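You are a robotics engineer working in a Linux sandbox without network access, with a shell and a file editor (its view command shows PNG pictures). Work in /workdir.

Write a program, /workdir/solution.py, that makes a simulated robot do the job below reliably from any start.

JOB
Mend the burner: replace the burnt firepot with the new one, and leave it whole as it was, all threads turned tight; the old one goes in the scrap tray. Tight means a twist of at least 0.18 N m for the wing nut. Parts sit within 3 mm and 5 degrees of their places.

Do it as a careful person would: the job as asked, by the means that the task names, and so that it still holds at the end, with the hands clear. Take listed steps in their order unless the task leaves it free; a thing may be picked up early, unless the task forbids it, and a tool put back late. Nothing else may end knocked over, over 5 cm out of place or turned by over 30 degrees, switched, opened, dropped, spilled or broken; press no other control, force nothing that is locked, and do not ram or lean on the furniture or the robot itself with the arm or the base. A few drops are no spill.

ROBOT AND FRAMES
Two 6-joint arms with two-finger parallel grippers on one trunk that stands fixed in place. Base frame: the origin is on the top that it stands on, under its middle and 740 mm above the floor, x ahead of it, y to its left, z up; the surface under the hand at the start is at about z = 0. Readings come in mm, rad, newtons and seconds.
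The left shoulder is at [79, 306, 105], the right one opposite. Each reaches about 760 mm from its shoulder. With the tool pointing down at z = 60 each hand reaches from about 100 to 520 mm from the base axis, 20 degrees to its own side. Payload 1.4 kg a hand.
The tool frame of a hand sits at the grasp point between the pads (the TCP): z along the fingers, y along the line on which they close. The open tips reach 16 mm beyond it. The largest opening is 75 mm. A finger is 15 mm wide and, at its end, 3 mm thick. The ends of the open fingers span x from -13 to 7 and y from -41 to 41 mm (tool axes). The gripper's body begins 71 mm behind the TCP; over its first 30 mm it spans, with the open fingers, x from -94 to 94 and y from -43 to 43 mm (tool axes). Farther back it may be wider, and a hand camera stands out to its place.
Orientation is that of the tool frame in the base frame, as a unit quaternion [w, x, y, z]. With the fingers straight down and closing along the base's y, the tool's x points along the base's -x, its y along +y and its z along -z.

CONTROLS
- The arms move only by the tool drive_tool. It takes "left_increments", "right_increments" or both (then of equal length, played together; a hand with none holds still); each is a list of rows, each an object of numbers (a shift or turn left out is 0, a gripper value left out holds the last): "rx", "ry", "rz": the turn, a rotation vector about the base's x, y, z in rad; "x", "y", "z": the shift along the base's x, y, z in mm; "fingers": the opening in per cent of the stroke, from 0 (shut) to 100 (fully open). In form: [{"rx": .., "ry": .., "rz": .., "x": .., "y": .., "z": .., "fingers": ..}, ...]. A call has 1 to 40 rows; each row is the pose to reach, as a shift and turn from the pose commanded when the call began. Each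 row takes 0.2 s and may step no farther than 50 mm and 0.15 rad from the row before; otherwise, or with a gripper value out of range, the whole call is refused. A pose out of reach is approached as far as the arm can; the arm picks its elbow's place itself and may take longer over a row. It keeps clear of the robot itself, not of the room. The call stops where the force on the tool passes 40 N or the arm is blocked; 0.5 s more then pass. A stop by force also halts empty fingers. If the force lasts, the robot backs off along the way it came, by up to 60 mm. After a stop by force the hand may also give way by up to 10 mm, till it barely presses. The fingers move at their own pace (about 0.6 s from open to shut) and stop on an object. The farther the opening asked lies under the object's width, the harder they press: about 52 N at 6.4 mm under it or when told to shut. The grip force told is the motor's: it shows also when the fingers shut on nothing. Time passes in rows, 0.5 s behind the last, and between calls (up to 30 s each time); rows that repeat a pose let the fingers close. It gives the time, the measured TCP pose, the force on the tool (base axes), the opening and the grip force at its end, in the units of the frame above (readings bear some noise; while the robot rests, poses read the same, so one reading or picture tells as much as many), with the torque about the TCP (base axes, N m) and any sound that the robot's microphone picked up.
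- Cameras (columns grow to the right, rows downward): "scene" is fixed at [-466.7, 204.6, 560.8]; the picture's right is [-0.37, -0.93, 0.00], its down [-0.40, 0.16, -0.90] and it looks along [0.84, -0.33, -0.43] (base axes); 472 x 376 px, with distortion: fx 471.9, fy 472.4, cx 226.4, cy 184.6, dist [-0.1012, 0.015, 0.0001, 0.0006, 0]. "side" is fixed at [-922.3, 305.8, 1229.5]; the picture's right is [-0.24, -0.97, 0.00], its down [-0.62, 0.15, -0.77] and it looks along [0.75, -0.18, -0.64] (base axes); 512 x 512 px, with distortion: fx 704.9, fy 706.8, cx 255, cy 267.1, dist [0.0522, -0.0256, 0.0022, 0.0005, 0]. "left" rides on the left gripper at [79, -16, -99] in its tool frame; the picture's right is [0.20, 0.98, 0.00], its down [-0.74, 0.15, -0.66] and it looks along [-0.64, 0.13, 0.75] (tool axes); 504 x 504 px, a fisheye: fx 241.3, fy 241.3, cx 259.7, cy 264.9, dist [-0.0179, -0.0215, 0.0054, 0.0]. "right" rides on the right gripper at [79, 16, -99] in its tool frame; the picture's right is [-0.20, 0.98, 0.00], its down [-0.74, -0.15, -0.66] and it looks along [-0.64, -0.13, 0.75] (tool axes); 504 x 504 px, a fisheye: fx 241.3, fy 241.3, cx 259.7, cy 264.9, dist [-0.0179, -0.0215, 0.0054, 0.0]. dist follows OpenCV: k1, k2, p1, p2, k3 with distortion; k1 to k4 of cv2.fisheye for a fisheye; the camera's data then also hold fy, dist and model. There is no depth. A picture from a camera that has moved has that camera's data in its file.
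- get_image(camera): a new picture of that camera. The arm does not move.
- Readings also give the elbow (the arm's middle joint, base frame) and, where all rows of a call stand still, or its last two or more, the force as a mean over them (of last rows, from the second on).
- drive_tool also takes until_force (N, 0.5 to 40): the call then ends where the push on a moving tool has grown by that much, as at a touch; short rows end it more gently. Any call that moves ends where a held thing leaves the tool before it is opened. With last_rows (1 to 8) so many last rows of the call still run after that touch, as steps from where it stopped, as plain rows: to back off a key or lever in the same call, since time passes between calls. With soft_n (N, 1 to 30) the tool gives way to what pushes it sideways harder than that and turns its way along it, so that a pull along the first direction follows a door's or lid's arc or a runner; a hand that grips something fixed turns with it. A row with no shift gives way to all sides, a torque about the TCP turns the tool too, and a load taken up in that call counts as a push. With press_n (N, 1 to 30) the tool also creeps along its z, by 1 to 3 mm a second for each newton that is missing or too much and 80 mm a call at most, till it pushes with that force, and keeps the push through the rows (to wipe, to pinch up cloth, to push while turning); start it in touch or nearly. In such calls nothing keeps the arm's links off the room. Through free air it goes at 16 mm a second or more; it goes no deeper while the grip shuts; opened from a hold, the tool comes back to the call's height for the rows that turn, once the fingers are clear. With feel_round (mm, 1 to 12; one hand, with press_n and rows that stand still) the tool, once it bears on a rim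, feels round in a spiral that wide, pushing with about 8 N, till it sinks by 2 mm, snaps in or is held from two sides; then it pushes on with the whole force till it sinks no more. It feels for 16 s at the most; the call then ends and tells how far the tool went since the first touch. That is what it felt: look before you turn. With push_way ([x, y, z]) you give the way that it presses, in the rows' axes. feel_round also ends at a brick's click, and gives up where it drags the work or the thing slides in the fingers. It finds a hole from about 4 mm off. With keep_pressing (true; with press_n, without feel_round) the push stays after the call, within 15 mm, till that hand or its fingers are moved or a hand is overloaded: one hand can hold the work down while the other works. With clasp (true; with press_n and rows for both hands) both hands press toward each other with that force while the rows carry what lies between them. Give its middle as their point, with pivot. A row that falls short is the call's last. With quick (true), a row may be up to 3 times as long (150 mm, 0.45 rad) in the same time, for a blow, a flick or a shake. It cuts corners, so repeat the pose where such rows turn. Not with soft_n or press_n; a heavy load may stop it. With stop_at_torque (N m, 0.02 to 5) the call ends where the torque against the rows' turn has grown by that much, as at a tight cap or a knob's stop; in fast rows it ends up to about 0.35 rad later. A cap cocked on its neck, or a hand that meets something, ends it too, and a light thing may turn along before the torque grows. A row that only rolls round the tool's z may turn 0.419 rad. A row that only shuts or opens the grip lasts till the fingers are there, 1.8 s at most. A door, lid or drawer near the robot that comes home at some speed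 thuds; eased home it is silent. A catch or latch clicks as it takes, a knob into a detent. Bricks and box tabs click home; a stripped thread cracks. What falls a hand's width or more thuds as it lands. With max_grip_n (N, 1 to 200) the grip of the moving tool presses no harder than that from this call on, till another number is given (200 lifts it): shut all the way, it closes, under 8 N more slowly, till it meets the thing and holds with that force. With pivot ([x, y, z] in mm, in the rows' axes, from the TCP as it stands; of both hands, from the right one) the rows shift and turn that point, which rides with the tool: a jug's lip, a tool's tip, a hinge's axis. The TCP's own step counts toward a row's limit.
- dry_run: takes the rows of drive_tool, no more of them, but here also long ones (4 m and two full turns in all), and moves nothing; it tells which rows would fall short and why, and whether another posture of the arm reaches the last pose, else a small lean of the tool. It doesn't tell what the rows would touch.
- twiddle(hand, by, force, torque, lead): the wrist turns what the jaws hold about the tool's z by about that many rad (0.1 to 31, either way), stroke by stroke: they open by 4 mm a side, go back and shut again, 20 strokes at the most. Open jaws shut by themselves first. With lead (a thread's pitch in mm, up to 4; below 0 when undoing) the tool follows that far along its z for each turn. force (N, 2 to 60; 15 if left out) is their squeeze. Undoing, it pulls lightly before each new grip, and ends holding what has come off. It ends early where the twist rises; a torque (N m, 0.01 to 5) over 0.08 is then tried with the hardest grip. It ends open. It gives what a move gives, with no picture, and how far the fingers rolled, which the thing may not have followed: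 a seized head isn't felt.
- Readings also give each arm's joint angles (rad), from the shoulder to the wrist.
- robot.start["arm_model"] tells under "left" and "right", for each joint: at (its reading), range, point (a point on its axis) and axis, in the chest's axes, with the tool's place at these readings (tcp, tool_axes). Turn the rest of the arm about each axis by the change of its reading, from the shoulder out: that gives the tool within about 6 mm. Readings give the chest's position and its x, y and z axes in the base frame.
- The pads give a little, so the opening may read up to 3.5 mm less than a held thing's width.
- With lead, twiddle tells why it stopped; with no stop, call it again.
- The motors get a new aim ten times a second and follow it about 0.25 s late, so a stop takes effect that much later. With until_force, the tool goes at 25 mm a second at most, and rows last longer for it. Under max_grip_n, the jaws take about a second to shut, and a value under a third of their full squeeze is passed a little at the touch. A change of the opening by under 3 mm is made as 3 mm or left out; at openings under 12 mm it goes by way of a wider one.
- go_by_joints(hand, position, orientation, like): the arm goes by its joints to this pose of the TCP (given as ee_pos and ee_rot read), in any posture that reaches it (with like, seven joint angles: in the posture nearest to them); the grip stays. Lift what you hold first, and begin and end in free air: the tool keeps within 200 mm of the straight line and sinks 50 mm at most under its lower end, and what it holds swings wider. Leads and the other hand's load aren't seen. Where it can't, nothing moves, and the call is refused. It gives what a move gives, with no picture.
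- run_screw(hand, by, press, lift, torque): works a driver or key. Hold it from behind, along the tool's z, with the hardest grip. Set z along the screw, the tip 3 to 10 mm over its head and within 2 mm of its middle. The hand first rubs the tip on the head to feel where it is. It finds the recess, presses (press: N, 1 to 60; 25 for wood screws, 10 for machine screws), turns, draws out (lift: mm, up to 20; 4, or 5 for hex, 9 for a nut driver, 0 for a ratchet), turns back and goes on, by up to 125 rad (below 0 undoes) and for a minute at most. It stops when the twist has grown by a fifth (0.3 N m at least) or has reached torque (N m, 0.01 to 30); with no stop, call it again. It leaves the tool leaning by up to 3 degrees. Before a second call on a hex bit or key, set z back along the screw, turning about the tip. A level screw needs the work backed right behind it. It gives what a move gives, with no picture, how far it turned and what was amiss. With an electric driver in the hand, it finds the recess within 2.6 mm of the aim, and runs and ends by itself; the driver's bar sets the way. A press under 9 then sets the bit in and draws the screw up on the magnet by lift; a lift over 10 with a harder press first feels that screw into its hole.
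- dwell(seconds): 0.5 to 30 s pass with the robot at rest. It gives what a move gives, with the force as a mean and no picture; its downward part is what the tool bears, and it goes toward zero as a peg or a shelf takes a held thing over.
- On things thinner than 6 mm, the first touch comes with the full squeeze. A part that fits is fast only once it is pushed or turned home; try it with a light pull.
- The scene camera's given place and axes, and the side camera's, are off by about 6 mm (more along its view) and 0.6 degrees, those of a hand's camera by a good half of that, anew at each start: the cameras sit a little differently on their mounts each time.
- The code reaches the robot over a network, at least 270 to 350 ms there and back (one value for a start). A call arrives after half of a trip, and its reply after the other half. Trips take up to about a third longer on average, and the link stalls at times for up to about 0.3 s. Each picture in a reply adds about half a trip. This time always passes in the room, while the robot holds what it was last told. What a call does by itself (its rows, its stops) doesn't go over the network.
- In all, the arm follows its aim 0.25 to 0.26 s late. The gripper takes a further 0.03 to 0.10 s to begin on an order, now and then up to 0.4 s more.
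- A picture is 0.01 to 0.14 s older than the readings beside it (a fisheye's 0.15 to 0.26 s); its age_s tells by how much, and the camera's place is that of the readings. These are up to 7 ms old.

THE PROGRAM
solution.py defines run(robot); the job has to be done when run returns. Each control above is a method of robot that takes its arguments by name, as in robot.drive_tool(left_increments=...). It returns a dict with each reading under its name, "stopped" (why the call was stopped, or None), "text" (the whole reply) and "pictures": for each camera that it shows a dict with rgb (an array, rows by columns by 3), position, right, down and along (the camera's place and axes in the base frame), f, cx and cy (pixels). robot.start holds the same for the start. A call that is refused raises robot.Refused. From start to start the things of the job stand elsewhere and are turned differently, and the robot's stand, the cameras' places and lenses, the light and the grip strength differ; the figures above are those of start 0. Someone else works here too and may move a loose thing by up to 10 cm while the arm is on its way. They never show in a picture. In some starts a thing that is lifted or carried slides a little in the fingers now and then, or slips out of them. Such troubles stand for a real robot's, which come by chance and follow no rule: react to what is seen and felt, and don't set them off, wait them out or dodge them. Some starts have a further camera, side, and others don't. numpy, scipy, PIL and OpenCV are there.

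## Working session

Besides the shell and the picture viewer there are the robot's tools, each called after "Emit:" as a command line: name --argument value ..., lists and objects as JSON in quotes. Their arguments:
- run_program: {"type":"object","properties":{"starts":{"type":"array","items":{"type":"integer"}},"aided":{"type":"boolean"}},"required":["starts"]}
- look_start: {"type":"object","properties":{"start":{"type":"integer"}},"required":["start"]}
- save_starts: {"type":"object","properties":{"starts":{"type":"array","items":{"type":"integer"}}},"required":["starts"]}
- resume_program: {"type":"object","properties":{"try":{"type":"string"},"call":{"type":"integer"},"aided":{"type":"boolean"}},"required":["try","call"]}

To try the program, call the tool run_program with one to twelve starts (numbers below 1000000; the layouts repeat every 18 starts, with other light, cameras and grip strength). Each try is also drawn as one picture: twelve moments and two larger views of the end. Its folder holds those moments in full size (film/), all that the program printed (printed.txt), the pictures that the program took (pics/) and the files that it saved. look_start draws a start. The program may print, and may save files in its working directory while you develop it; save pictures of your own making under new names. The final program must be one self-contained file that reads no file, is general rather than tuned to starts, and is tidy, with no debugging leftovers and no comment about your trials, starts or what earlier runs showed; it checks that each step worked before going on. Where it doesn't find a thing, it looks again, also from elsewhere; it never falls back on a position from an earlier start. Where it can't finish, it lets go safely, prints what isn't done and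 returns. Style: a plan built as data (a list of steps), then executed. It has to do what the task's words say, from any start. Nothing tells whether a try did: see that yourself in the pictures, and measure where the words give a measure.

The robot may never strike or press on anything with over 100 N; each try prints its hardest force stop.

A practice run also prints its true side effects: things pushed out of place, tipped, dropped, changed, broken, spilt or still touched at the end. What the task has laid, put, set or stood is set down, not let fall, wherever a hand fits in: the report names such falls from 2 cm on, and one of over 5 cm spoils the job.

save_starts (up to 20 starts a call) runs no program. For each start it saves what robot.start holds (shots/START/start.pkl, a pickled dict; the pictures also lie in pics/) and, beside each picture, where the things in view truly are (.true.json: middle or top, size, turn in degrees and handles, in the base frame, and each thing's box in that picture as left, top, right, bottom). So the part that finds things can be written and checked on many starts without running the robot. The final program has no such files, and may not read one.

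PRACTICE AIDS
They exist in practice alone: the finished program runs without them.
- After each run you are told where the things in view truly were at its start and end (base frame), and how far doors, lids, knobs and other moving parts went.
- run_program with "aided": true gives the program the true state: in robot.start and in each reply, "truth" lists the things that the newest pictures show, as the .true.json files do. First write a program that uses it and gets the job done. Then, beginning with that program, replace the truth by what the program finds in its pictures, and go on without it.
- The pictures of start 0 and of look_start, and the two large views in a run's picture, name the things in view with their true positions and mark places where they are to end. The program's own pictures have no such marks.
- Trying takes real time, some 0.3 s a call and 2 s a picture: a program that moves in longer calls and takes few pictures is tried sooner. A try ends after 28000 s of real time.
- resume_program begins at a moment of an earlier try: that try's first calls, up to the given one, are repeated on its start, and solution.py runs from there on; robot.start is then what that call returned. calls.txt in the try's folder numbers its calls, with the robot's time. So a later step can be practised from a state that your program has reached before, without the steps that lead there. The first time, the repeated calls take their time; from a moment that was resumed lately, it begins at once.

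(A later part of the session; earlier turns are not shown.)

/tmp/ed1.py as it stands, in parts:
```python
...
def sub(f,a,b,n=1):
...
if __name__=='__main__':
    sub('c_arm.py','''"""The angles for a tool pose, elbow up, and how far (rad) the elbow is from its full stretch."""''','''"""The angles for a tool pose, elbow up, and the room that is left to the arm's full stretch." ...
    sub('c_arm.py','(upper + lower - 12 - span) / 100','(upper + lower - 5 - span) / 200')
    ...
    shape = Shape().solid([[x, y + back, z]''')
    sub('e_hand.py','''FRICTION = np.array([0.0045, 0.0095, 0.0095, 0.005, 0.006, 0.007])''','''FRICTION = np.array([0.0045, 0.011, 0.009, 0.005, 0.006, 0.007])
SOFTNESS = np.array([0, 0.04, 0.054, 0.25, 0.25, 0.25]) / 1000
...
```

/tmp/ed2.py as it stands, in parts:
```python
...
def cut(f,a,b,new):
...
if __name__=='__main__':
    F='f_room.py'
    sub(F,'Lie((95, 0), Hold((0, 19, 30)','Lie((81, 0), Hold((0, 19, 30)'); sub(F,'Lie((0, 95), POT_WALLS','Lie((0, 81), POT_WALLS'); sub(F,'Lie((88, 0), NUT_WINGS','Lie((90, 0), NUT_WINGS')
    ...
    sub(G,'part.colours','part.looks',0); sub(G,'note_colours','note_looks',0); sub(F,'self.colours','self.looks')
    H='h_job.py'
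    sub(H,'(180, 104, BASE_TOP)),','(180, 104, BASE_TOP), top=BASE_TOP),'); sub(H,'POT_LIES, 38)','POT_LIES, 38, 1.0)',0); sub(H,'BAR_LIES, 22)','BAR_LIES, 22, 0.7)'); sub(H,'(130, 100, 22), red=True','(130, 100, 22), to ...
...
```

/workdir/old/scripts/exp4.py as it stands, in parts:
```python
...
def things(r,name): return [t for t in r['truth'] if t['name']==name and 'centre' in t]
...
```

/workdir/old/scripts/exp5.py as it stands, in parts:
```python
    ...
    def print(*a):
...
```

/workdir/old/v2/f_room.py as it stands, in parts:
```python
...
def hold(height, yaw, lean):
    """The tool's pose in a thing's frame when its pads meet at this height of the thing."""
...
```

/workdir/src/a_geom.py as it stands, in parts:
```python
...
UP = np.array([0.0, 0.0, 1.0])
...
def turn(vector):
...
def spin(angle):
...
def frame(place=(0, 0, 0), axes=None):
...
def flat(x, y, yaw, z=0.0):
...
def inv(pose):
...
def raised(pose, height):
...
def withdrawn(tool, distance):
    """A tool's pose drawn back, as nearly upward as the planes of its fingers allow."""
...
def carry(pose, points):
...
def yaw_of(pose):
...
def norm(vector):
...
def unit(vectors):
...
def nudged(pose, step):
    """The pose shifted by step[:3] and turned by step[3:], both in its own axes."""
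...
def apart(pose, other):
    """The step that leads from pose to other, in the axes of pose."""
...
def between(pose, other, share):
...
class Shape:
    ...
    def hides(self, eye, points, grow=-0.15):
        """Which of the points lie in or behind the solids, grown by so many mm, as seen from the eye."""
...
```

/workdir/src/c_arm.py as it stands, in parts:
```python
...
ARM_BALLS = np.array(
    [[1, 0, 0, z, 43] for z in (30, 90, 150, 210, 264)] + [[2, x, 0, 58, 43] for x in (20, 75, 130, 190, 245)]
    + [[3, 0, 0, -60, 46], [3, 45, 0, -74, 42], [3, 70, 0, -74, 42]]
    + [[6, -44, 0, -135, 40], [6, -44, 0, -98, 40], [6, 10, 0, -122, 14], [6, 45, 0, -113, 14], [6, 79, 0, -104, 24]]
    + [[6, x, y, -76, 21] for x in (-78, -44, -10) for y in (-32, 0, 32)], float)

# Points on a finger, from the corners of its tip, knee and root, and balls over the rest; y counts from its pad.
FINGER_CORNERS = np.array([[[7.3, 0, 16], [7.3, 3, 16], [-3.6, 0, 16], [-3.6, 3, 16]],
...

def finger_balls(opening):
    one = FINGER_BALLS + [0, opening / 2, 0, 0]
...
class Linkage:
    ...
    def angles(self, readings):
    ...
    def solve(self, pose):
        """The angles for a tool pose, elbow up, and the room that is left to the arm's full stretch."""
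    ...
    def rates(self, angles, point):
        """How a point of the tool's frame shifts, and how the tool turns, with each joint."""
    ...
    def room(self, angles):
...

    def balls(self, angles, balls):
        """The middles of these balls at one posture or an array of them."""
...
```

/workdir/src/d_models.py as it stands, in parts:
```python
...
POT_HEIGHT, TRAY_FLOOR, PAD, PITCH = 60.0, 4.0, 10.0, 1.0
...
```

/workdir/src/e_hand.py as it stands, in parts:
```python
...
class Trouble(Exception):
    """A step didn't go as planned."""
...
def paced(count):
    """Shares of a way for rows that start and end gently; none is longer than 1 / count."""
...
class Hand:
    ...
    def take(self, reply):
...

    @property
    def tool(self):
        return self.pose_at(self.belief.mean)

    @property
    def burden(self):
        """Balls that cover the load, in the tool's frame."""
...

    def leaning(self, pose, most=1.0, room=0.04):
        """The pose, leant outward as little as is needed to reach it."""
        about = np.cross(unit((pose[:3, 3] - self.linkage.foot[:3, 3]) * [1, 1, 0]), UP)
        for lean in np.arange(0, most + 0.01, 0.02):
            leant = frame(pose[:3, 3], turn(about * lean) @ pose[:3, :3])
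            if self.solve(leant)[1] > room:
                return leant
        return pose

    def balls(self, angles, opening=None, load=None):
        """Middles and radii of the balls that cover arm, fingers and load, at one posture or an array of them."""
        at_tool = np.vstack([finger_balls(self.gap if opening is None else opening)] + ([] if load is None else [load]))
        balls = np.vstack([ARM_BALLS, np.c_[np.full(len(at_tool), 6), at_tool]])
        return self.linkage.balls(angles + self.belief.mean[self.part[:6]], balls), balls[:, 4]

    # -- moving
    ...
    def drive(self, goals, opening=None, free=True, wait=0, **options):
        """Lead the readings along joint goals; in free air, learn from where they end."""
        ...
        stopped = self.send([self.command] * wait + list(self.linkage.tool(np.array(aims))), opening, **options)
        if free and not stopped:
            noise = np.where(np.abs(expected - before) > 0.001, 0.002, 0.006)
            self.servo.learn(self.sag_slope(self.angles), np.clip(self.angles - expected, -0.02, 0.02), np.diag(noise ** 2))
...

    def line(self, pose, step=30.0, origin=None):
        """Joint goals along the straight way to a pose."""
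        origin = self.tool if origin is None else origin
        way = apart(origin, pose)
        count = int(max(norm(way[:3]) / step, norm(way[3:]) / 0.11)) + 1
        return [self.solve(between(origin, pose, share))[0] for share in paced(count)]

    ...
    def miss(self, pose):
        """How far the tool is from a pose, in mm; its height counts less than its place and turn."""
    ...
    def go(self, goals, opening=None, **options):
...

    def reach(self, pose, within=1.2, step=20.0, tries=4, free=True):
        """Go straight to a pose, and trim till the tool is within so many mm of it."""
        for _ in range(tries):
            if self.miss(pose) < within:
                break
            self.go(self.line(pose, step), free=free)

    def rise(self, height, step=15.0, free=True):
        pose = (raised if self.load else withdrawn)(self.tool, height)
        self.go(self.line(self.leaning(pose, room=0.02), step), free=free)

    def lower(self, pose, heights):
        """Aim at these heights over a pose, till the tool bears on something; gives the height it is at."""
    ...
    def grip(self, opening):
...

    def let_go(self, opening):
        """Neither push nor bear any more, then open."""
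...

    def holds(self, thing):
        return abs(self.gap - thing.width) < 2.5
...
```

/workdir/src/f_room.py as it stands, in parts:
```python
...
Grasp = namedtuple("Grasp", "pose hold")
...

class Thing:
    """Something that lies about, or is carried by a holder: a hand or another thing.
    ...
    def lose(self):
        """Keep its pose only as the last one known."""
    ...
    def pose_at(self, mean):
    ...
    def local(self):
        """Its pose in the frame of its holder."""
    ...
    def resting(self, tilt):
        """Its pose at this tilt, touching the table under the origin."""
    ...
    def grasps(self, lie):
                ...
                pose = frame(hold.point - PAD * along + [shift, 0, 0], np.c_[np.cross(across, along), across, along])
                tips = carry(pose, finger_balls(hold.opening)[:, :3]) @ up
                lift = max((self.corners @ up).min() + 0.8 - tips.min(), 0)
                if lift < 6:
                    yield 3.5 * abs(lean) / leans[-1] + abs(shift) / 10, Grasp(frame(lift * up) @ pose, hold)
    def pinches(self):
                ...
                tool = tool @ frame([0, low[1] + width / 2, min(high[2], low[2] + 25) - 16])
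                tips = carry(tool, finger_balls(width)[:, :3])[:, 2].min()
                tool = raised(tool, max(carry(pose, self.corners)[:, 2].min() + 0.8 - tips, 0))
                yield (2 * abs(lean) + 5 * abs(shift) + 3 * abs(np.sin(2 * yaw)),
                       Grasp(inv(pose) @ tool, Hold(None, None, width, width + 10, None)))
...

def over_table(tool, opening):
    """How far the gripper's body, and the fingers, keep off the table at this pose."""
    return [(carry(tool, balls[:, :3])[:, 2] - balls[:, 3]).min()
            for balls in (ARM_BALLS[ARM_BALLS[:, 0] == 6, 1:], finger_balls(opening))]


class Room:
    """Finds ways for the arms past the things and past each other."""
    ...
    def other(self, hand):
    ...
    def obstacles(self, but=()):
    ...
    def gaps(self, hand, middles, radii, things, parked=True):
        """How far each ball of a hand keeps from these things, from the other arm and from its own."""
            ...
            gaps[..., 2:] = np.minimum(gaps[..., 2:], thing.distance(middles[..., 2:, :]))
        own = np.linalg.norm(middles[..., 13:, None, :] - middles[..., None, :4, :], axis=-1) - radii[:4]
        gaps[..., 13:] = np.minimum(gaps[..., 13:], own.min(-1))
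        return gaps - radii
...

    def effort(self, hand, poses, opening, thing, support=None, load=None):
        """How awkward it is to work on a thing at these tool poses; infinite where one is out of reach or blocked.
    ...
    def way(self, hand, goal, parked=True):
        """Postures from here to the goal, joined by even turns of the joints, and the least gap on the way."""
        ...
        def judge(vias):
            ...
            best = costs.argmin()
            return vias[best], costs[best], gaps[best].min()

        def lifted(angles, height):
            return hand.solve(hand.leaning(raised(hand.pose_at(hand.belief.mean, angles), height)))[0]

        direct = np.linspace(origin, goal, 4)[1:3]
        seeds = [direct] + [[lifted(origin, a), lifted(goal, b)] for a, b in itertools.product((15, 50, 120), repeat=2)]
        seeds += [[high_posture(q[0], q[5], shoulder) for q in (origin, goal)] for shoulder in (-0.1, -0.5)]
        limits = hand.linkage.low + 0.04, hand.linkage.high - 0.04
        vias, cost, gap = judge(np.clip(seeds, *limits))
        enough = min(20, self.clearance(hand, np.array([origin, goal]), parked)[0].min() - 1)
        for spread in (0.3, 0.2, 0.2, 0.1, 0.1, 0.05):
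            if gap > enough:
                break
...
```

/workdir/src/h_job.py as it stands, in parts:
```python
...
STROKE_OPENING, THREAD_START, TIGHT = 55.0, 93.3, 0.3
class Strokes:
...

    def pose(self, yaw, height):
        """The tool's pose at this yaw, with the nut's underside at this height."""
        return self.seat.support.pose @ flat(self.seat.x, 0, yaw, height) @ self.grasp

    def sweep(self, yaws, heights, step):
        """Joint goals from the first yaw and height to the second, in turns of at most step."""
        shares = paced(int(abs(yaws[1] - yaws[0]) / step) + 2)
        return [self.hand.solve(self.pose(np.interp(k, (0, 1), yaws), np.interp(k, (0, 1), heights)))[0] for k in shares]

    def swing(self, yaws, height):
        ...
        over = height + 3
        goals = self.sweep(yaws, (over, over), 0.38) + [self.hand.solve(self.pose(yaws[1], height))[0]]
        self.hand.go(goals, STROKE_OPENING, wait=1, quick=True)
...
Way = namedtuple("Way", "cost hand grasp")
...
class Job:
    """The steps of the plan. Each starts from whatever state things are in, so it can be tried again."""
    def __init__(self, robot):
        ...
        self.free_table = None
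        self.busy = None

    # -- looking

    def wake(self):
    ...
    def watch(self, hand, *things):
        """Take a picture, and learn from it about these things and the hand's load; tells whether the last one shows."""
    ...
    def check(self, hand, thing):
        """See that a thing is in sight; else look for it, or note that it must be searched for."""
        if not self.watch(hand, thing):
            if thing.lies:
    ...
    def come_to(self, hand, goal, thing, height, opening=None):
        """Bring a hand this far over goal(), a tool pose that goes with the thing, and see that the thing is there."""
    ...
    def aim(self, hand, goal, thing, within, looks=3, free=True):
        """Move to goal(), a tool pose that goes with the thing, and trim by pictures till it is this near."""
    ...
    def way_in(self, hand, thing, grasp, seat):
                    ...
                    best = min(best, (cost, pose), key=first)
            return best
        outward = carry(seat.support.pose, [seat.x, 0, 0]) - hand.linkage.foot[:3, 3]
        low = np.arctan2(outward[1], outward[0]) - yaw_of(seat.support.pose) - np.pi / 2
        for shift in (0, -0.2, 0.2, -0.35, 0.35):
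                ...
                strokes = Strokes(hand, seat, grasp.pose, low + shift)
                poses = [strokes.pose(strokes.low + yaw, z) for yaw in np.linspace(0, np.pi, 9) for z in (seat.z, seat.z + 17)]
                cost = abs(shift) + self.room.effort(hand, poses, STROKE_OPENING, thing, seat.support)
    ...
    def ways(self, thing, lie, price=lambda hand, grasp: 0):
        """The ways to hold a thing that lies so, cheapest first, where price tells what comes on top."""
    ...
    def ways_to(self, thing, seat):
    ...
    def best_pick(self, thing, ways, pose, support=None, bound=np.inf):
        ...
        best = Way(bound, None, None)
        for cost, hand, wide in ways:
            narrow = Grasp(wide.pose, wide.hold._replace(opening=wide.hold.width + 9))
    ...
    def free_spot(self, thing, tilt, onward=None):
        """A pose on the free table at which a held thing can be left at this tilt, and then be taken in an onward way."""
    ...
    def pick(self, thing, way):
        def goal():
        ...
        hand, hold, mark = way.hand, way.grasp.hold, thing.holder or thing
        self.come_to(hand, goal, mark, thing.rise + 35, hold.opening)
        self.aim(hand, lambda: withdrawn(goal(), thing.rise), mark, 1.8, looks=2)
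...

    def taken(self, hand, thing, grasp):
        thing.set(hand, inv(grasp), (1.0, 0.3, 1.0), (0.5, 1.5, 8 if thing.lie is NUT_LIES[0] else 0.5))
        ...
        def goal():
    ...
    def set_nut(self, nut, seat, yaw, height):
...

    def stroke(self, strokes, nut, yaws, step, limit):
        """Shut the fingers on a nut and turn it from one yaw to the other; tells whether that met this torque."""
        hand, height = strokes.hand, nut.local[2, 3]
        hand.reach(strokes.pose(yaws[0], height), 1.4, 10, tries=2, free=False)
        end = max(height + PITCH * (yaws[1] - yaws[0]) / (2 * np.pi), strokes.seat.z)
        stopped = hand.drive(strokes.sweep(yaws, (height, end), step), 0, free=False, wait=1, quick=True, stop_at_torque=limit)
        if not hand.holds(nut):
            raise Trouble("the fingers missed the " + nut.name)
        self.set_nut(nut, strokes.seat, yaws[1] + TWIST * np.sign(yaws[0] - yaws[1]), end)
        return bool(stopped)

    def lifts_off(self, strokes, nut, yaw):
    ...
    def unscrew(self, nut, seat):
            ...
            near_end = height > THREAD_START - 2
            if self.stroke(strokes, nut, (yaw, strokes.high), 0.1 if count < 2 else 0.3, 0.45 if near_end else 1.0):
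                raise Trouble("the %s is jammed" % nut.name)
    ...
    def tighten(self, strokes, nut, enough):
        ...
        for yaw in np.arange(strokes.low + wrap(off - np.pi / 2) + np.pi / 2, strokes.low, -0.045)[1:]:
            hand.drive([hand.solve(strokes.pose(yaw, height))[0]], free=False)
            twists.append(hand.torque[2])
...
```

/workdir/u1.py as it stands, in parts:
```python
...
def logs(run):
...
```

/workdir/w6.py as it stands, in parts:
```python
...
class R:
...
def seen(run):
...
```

```bash
cd /workdir; cp -r src old/v4; cat > /tmp/e.py <<'E'
import sys; sys.path.insert(0,'/tmp')
from ed1 import sub
from ed2 import cut
C='c_arm.py'
cut(C,'# Points on a finger','def finger_balls','''# Balls that cover a finger, in rows from its tip to its root; y counts from its pad.
FINGER_ROWS = [(14.5, -4.5, 1.5, 3), (6, -11.5, 2.3, 4), (-3, -18.5, 3, 5), (-13, -26.5, 3.8, 5), (-23, -35, 6, 4),
               (-33, -43, 8, 4), (-45, -53, 10, 4), (-61, -68, 15, 3)]
FINGER_BALLS = np.array([[x, radius, z, radius] for z, back, radius, count in FINGER_ROWS
                         for x in np.linspace(back + radius, 7.7 - radius, count)])


''')
E_='e_hand.py'
cut(E_,'    def leaning(','    def balls(','''    def leaning(self, pose, most=1.0, room=0.04):
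        """The pose, leant outward about the pads as little as is needed to reach it."""
        pads = carry(pose, PAD * UP)
        about = np.cross(unit((pads - self.linkage.foot[:3, 3]) * [1, 1, 0]), UP)
        for lean in np.arange(0, most ** 0.5, 0.04) ** 2:
            leant = frame(pads, turn(about * lean) @ pose[:3, :3]) @ frame(-PAD * UP)
            if self.solve(leant)[1] > room:
                return leant
        return pose

    def posture(self, pose):
        """The readings for a pose, or for the nearest one that the arm can take."""
        return self.solve(self.leaning(pose, 0.3, 0.01))[0]

''')
sub(E_,'''        if free and not stopped:
            noise''','''        lag = self.linkage.rates(self.angles, np.zeros(3))[:3] @ (self.angles - expected)
        if free and not stopped and norm(np.r_[lag[:2], max(lag[2], 0)]) > 10:
            stopped = "blocked"
        elif free and not stopped:
            noise''')
sub(E_,'return [self.solve(between(origin, pose, share))[0] for share in paced(count)]','return [self.posture(between(origin, pose, share)) for share in paced(count)]')
cut(E_,'    def reach(','    def rise(','''    def reach(self, pose, within=1.2, step=20.0, tries=4, free=True):
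        """Go straight to a pose, and trim till the tool is within so many mm of it."""
        pose = self.leaning(pose, 0.3, 0.01)
        for _ in range(tries):
            if self.miss(pose) < within:
                return
            self.go(self.line(pose, step), free=free)
        if self.miss(pose) > 5:
            raise Trouble("the %s arm was blocked" % self.side)

''')
cut(E_,'    def let_go(','    def holds(','''    def relax(self):
        self.drive([self.geared] * 3, free=False)

    def let_go(self, opening):
        """Neither push nor bear any more, then open."""
        self.load = None
        self.relax()
        self.grip(opening)

''')
sub(E_,'''    def line(self, pose, step=30.0, origin=None):
        """Joint goals along the straight way to a pose."""
        origin = self.tool if origin is None else origin
''','''    def line(self, pose, step=30.0):
        """Joint goals along the straight way to a pose."""
        origin = self.tool
''')
F='f_room.py'
sub(F,'''                tips = carry(pose, finger_balls(hold.opening)[:, :3]) @ up
                lift = max((self.corners @ up).min() + 0.8 - tips.min(), 0)
''','''                lift = max(0.8 - over_table(self.resting(lie.tilt) @ pose, hold.opening)[1], 0)
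''')
sub(F,'''                tips = carry(tool, finger_balls(width)[:, :3])[:, 2].min()
                tool = raised(tool, max(carry(pose, self.corners)[:, 2].min() + 0.8 - tips, 0))
''','''                tool = raised(tool, max(self.underside + 0.8 - over_table(tool, width)[1], 0))
''')
sub(F,'''    @property
    def known(self):''','''    @property
    def underside(self):
        return carry(self.pose, self.corners)[:, 2].min()

    @property
    def known(self):''')
cut(F,'def over_table(','class Room','')
sub(F,'''class Thing:''','''def over_table(tool, opening):
    """How far the gripper's body, and the fingers, keep off the table at this pose."""
    return [(carry(tool, balls[:, :3])[:, 2] - balls[:, 3]).min()
            for balls in (ARM_BALLS[ARM_BALLS[:, 0] == 6, 1:], finger_balls(opening))]


class Thing:''')
sub(F,'axis=-1) - radii[:4]\n','axis=-1) - radii[:4] - 35\n')
sub(F,'''    def effort(self, hand, poses''','''    def hidden(self, hand, tool, thing):
        """The share of a thing that other things hide from a hand's camera at this pose of its tool."""
        points = carry(thing.pose, thing.shape.edges[::5, :3])
        eye = carry(tool, hand.mount[:3, 3])
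        others = [other for other in self.obstacles([thing]) if other.holder is not thing]
        return np.any([other.shape.hides(carry(inv(other.pose), eye), carry(inv(other.pose), points)) for other in others], 0).mean()

    def effort(self, hand, poses''')
H='h_job.py'
sub(H,'''        return self.seat.support.pose @ flat(self.seat.x, 0, yaw, height) @ self.grasp
''','''        return self.hand.leaning(self.upright(yaw, height), 0.13, 0.02)
''')
sub(H,'''    def pose(self, yaw, height):
        """The tool's pose at this yaw, with the nut's underside at this height."""
''','''    def upright(self, yaw, height):
        """The tool's pose at this yaw, with the nut's underside at this height."""
        return self.seat.support.pose @ flat(self.seat.x, 0, yaw, height) @ self.grasp

    def pose(self, yaw, height):
        """That pose, or one leant a little where the arm can't take it."""
''')
sub(H,'return [self.hand.solve(self.pose(np.interp(k, (0, 1), yaws), np.interp(k, (0, 1), heights)))[0] for k in shares]','return [self.hand.posture(self.pose(np.interp(k, (0, 1), yaws), np.interp(k, (0, 1), heights))) for k in shares]')
sub(H,'[self.hand.solve(self.pose(yaws[1], height))[0]]','[self.hand.posture(self.pose(yaws[1], height))]')
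sub(H,'hand.drive([hand.solve(strokes.pose(yaw, height))[0]], free=False)','hand.drive([hand.posture(strokes.pose(yaw, height))], free=False)')
cut(H,'                poses = [strokes.pose(strokes.low + yaw','        return best\n\n    def ways(','''                stops = list(itertools.product(strokes.low + np.linspace(0, np.pi, 9), (seat.z + 17, seat.z)))
                cost = abs(shift) + self.room.effort(hand, (strokes.pose(*stop) for stop in stops), STROKE_OPENING, thing,
                                                     seat.support)
                if cost < best[0]:
                    cost += 100 * max(norm(apart(strokes.upright(*stop), strokes.pose(*stop))[3:]) for stop in stops)
                best = min(best, (cost, strokes), key=first)
''')
sub(H,'''        self.busy = None

''','''        self.busy = None
        self.failed = []

''')
sub(H,'''        """See that a thing is in sight; else look for it, or note that it must be searched for."""
        if not self.watch(hand, thing):''','''        """See that a thing shows unless it is hidden; else look for it, or note that it must be searched for."""
        if not self.watch(hand, thing) and self.room.hidden(hand, hand.tool, thing) < 0.4:''')
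cut(H,'        for cost, hand, wide in ways:','        return best\n\n    def free_spot','''        for (cost, hand, grasp), narrow in itertools.product(ways, (False, True)):
            if narrow:
                cost, grasp = cost + 4, Grasp(grasp.pose, grasp.hold._replace(opening=grasp.hold.width + 9))
            tool = pose @ grasp.pose
            if cost < best.cost:
                cost += self.effort(hand, thing, grasp, pose, support)
            if cost < best.cost and not thing.held:
                cost += 8 * sum(norm(apart(tool, other) * [1, 1, 1, 50, 50, 50]) < 15 for other in self.failed)
                cost += 8 * self.room.hidden(hand, withdrawn(tool, thing.rise), thing.holder or thing)
            best = min(best, Way(cost, hand, grasp), key=first)
''')
cut(H,'        self.come_to(hand, goal, mark, thing.rise + 35','    def taken(','''        self.failed.append(goal())
        self.come_to(hand, goal, mark, thing.rise + 35, hold.opening)
        self.aim(hand, lambda: withdrawn(goal(), thing.rise), mark, 1.8, looks=2)
        tips = over_table(goal(), hold.opening)[1]
        if tips - thing.underside < 1.5 and not (thing.standing and hold.leans):
            # What lies so low is caught only with the fingertips right down on its ground.
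            self.aim(hand, lambda: withdrawn(goal(), 8), mark, 1.1, looks=2)
            if hand.lower(goal(), (-1, -4, -7)) > 7:
                raise Trouble("the fingers don't get down to the " + thing.name)
            hand.relax()
        else:
            self.aim(hand, goal, mark, 1.1, looks=2, free=tips > 6)
        hand.grip(hold.width + 7)
        hand.grip(0)
        thing.width = hold.width if hold.leans else max(hand.gap, 4)
        if not hand.holds(thing):
            thing.lose()
            raise Trouble("the fingers missed the " + thing.name)
        self.taken(hand, thing, nudged(way.grasp.pose, apart(goal(), hand.tool) * [1, 0, 1, 0, 1, 0]))
        if hand.drive(hand.line(raised(hand.tool, thing.rise), 8), free=False):
            thing.lose()
            hand.load = None
            raise Trouble("the %s didn't come along" % thing.name)
        self.failed.pop()
        self.watch(hand)
        hand.rise(25)

''')
cut(H,'    def stroke(','        self.set_nut(nut, strokes.seat, yaws[1]','''    def stroke(self, strokes, nut, yaws, step, limit):
        """Shut the fingers on a nut and turn it from one yaw to the other; tells whether that met this torque."""
        hand, height = strokes.hand, nut.local[2, 3]
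        hand.reach(strokes.pose(yaws[0], height), 1.4, 10, tries=2, free=False)
        end = max(height + PITCH * (yaws[1] - yaws[0]) / (2 * np.pi), strokes.seat.z)
        stopped = hand.drive(strokes.sweep(yaws, (height, end), step), 0, free=False, wait=1, quick=True, stop_at_torque=limit)
        if stopped and not hand.holds(nut):
            hand.grip(0)
        if not hand.holds(nut):
            raise Trouble("the fingers missed the " + nut.name)
''')
sub(H,'0.45 if near_end else 1.0','0.45 if near_end else 5')
E
./py /tmp/e.py; ls runs/014*/seen.pkl
```

```text
runs/014_start11/seen.pkl
runs/014_start37/seen.pkl
runs/014_start38/seen.pkl
runs/014_start43/seen.pkl
runs/014_start44/seen.pkl
```

```bash
cd /workdir; cat > /tmp/a.py <<'E'
from w6 import *
run='014_start43'; L=logs(run); S=seen(run)
s=[s for s in S['seen'] if s['i']==221][0]
job=Job(R(L[0][2])); restore(job,s['state']); job.free_table=S['states'][219]['free']
h=job.hands[0]; bar=job.things['bar']; h.angles=h.geared=h.linkage.angles(L[222][2]['left_joint angles'])
for n,t in job.things.items(): print(n,t.known,np.round(t.pose[:3,3]),round(np.degrees(yaw_of(t.pose))))
spot=flat(295,425,np.pi); goal=h.solve(h.leaning(raised(spot@inv(bar.local),50)))[0]; print(h.angles,goal)
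w,g=job.room.way(h,goal); print(np.array(w),g)
for a,b in zip([h.angles]+w,w): print([np.round(h.linkage.tool(q)[:3,3]).astype(int).tolist() for q in np.linspace(a,b,4)])
t0=time.time(); sp=job.free_spot(bar,(0,0),job.ways_to(bar,job.seats['pillars'])); print(sp[:3,3],yaw_of(sp),time.time()-t0)
goal=h.solve(h.leaning(raised(sp@inv(bar.local),50)))[0]; w,g=job.room.way(h,goal); print(np.array(w),g)
for a,b in zip([h.angles]+w,w): print([np.round(h.linkage.tool(q)[:3,3]).astype(int).tolist() for q in np.linspace(a,b,4)])
E
./py /tmp/a.py | cut -c1-200
```

```text
burner True [249.  79.   2.] 88
old pot True [249.  79.  24.] 88
new pot True [ 381. -103.   -4.] -4
bar True [251.  78. 130.] 88
first nut True [ 220. -124.    5.] 0
second nut True [217. 325.   0.] -165
tray True [ 517. -278.   -1.] 11
leaflet True [560. 160.   0.] -38
stand True [0. 0. 0.] 0
[-0.93  0.2  -0.08 -0.07 -0.02 -0.68] [ 0.44  0.15  0.31 -0.39 -0.02 -0.44]
[[-0.93 -0.5  -0.05 -0.08  0.   -0.68]
 [ 0.44 -0.5  -0.05 -0.08  0.   -0.44]
 [ 0.44  0.15  0.31 -0.39 -0.02 -0.44]] 40.49627685546875
[[244, 93, 154], [234, 109, 210], [216, 134, 260], [192, 168, 302]]
[[192, 168, 302], [234, 238, 300], [242, 318, 299], [215, 394, 298]]
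[[215, 394, 298], [260, 413, 232], [281, 423, 155], [279, 420, 75]]
[295. 425.   0.] 3.141592653589793 0.41689205169677734
[[-0.93 -0.5  -0.05 -0.08  0.   -0.68]
 [ 0.44 -0.5  -0.05 -0.08  0.   -0.44]
 [ 0.44  0.15  0.31 -0.39 -0.02 -0.44]] 40.49627685546875
[[244, 93, 154], [234, 109, 210], [216, 134, 260], [192, 168, 302]]
[[192, 168, 302], [234, 238, 300], [242, 318, 299], [215, 394, 298]]
[[215, 394, 298], [260, 413, 232], [281, 423, 155], [279, 420, 75]]
```

```bash
cd /workdir; cat > /tmp/e.py <<'E'
import sys; sys.path.insert(0,'/tmp')
from ed1 import sub
from ed2 import cut
F='f_room.py'
sub(F,'return vias[best], costs[best], gaps[best].min()','return vias[best], gaps[best].min(), heights[best].max()')
sub(F,'vias, cost, gap = judge','vias, gap, height = judge',0)
sub(F,'if gap > enough:','if gap > enough and (height < 160 or not hand.load):')
sub(F,'''        def lifted(angles, height):
            return hand.solve(hand.leaning(raised(hand.pose_at(hand.belief.mean, angles), height)))[0]
''','''        def lifted(angles, height, back=0):
            pose = hand.pose_at(hand.belief.mean, angles)
            return hand.solve(hand.leaning(frame(spin(angles[0]) @ [-back, 0, height]) @ pose))[0]
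''')
sub(F,'''        seeds += [[high_posture''','''        seeds += [[lifted(a, *shift), lifted(b, *shift)] for a, b in (direct, (origin, goal))
                  for shift in itertools.product((20, 70), (0, 50, 100))]
        seeds += [[high_posture''')
E
./py /tmp/e.py; ./py /tmp/a.py | tail -8 | cut -c1-200; ls runs/014*/seen.pkl
```

```text
[[188, 338, 178], [228, 356, 159], [260, 385, 124], [279, 420, 75]]
[295. 425.   0.] 3.141592653589793 0.4959895610809326
[[-0.5  -0.37  0.25 -0.18 -0.   -0.42]
 [ 0.1  -0.36  0.3  -0.07 -0.01 -0.79]
 [ 0.44  0.15  0.31 -0.39 -0.02 -0.44]] 22.862432785145117
[[244, 93, 154], [251, 140, 176], [248, 185, 191], [237, 224, 199]]
[[237, 224, 199], [242, 267, 193], [238, 309, 188], [225, 347, 183]]
[[225, 347, 183], [251, 368, 154], [270, 393, 117], [279, 420, 75]]
runs/014_start11/seen.pkl
runs/014_start37/seen.pkl
runs/014_start38/seen.pkl
runs/014_start43/seen.pkl
runs/014_start44/seen.pkl
runs/014_start49/seen.pkl
```

```bash
cd /workdir && ls && wc -l src/*.py && ls runs | tail -15 && ls runs/014_start*/seen.pkl; ps aux | grep -c replay
```

```text
build.sh
cases
cs.py
dev.py
fake.py
fake2.py
mkset.py
old
pics
postures.pkl
py
replay.py
runs
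shots
show_truth.py
solution.py
src
start0
tcase.py
true7.pkl
true8.pkl
u1.py
u7.py
w1.py
w5.py
w6.py
   253 src/a_geom.py
   136 src/b_fit.py
    85 src/c_arm.py
    88 src/d_models.py
   286 src/e_hand.py
   283 src/f_room.py
   378 src/g_sight.py
   691 src/h_job.py
    43 src/i_plan.py
    22 src/rec.py
   100 src/z_dev.py
  2365 total
013_start32
013_start33
013_start34
014_start11
014_start2
014_start37
014_start38
014_start40
014_start42
014_start43
014_start44
014_start46
014_start49
014_start50
014_start9
runs/014_start11/seen.pkl
runs/014_start37/seen.pkl
runs/014_start38/seen.pkl
runs/014_start43/seen.pkl
runs/014_start44/seen.pkl
runs/014_start49/seen.pkl
3
```

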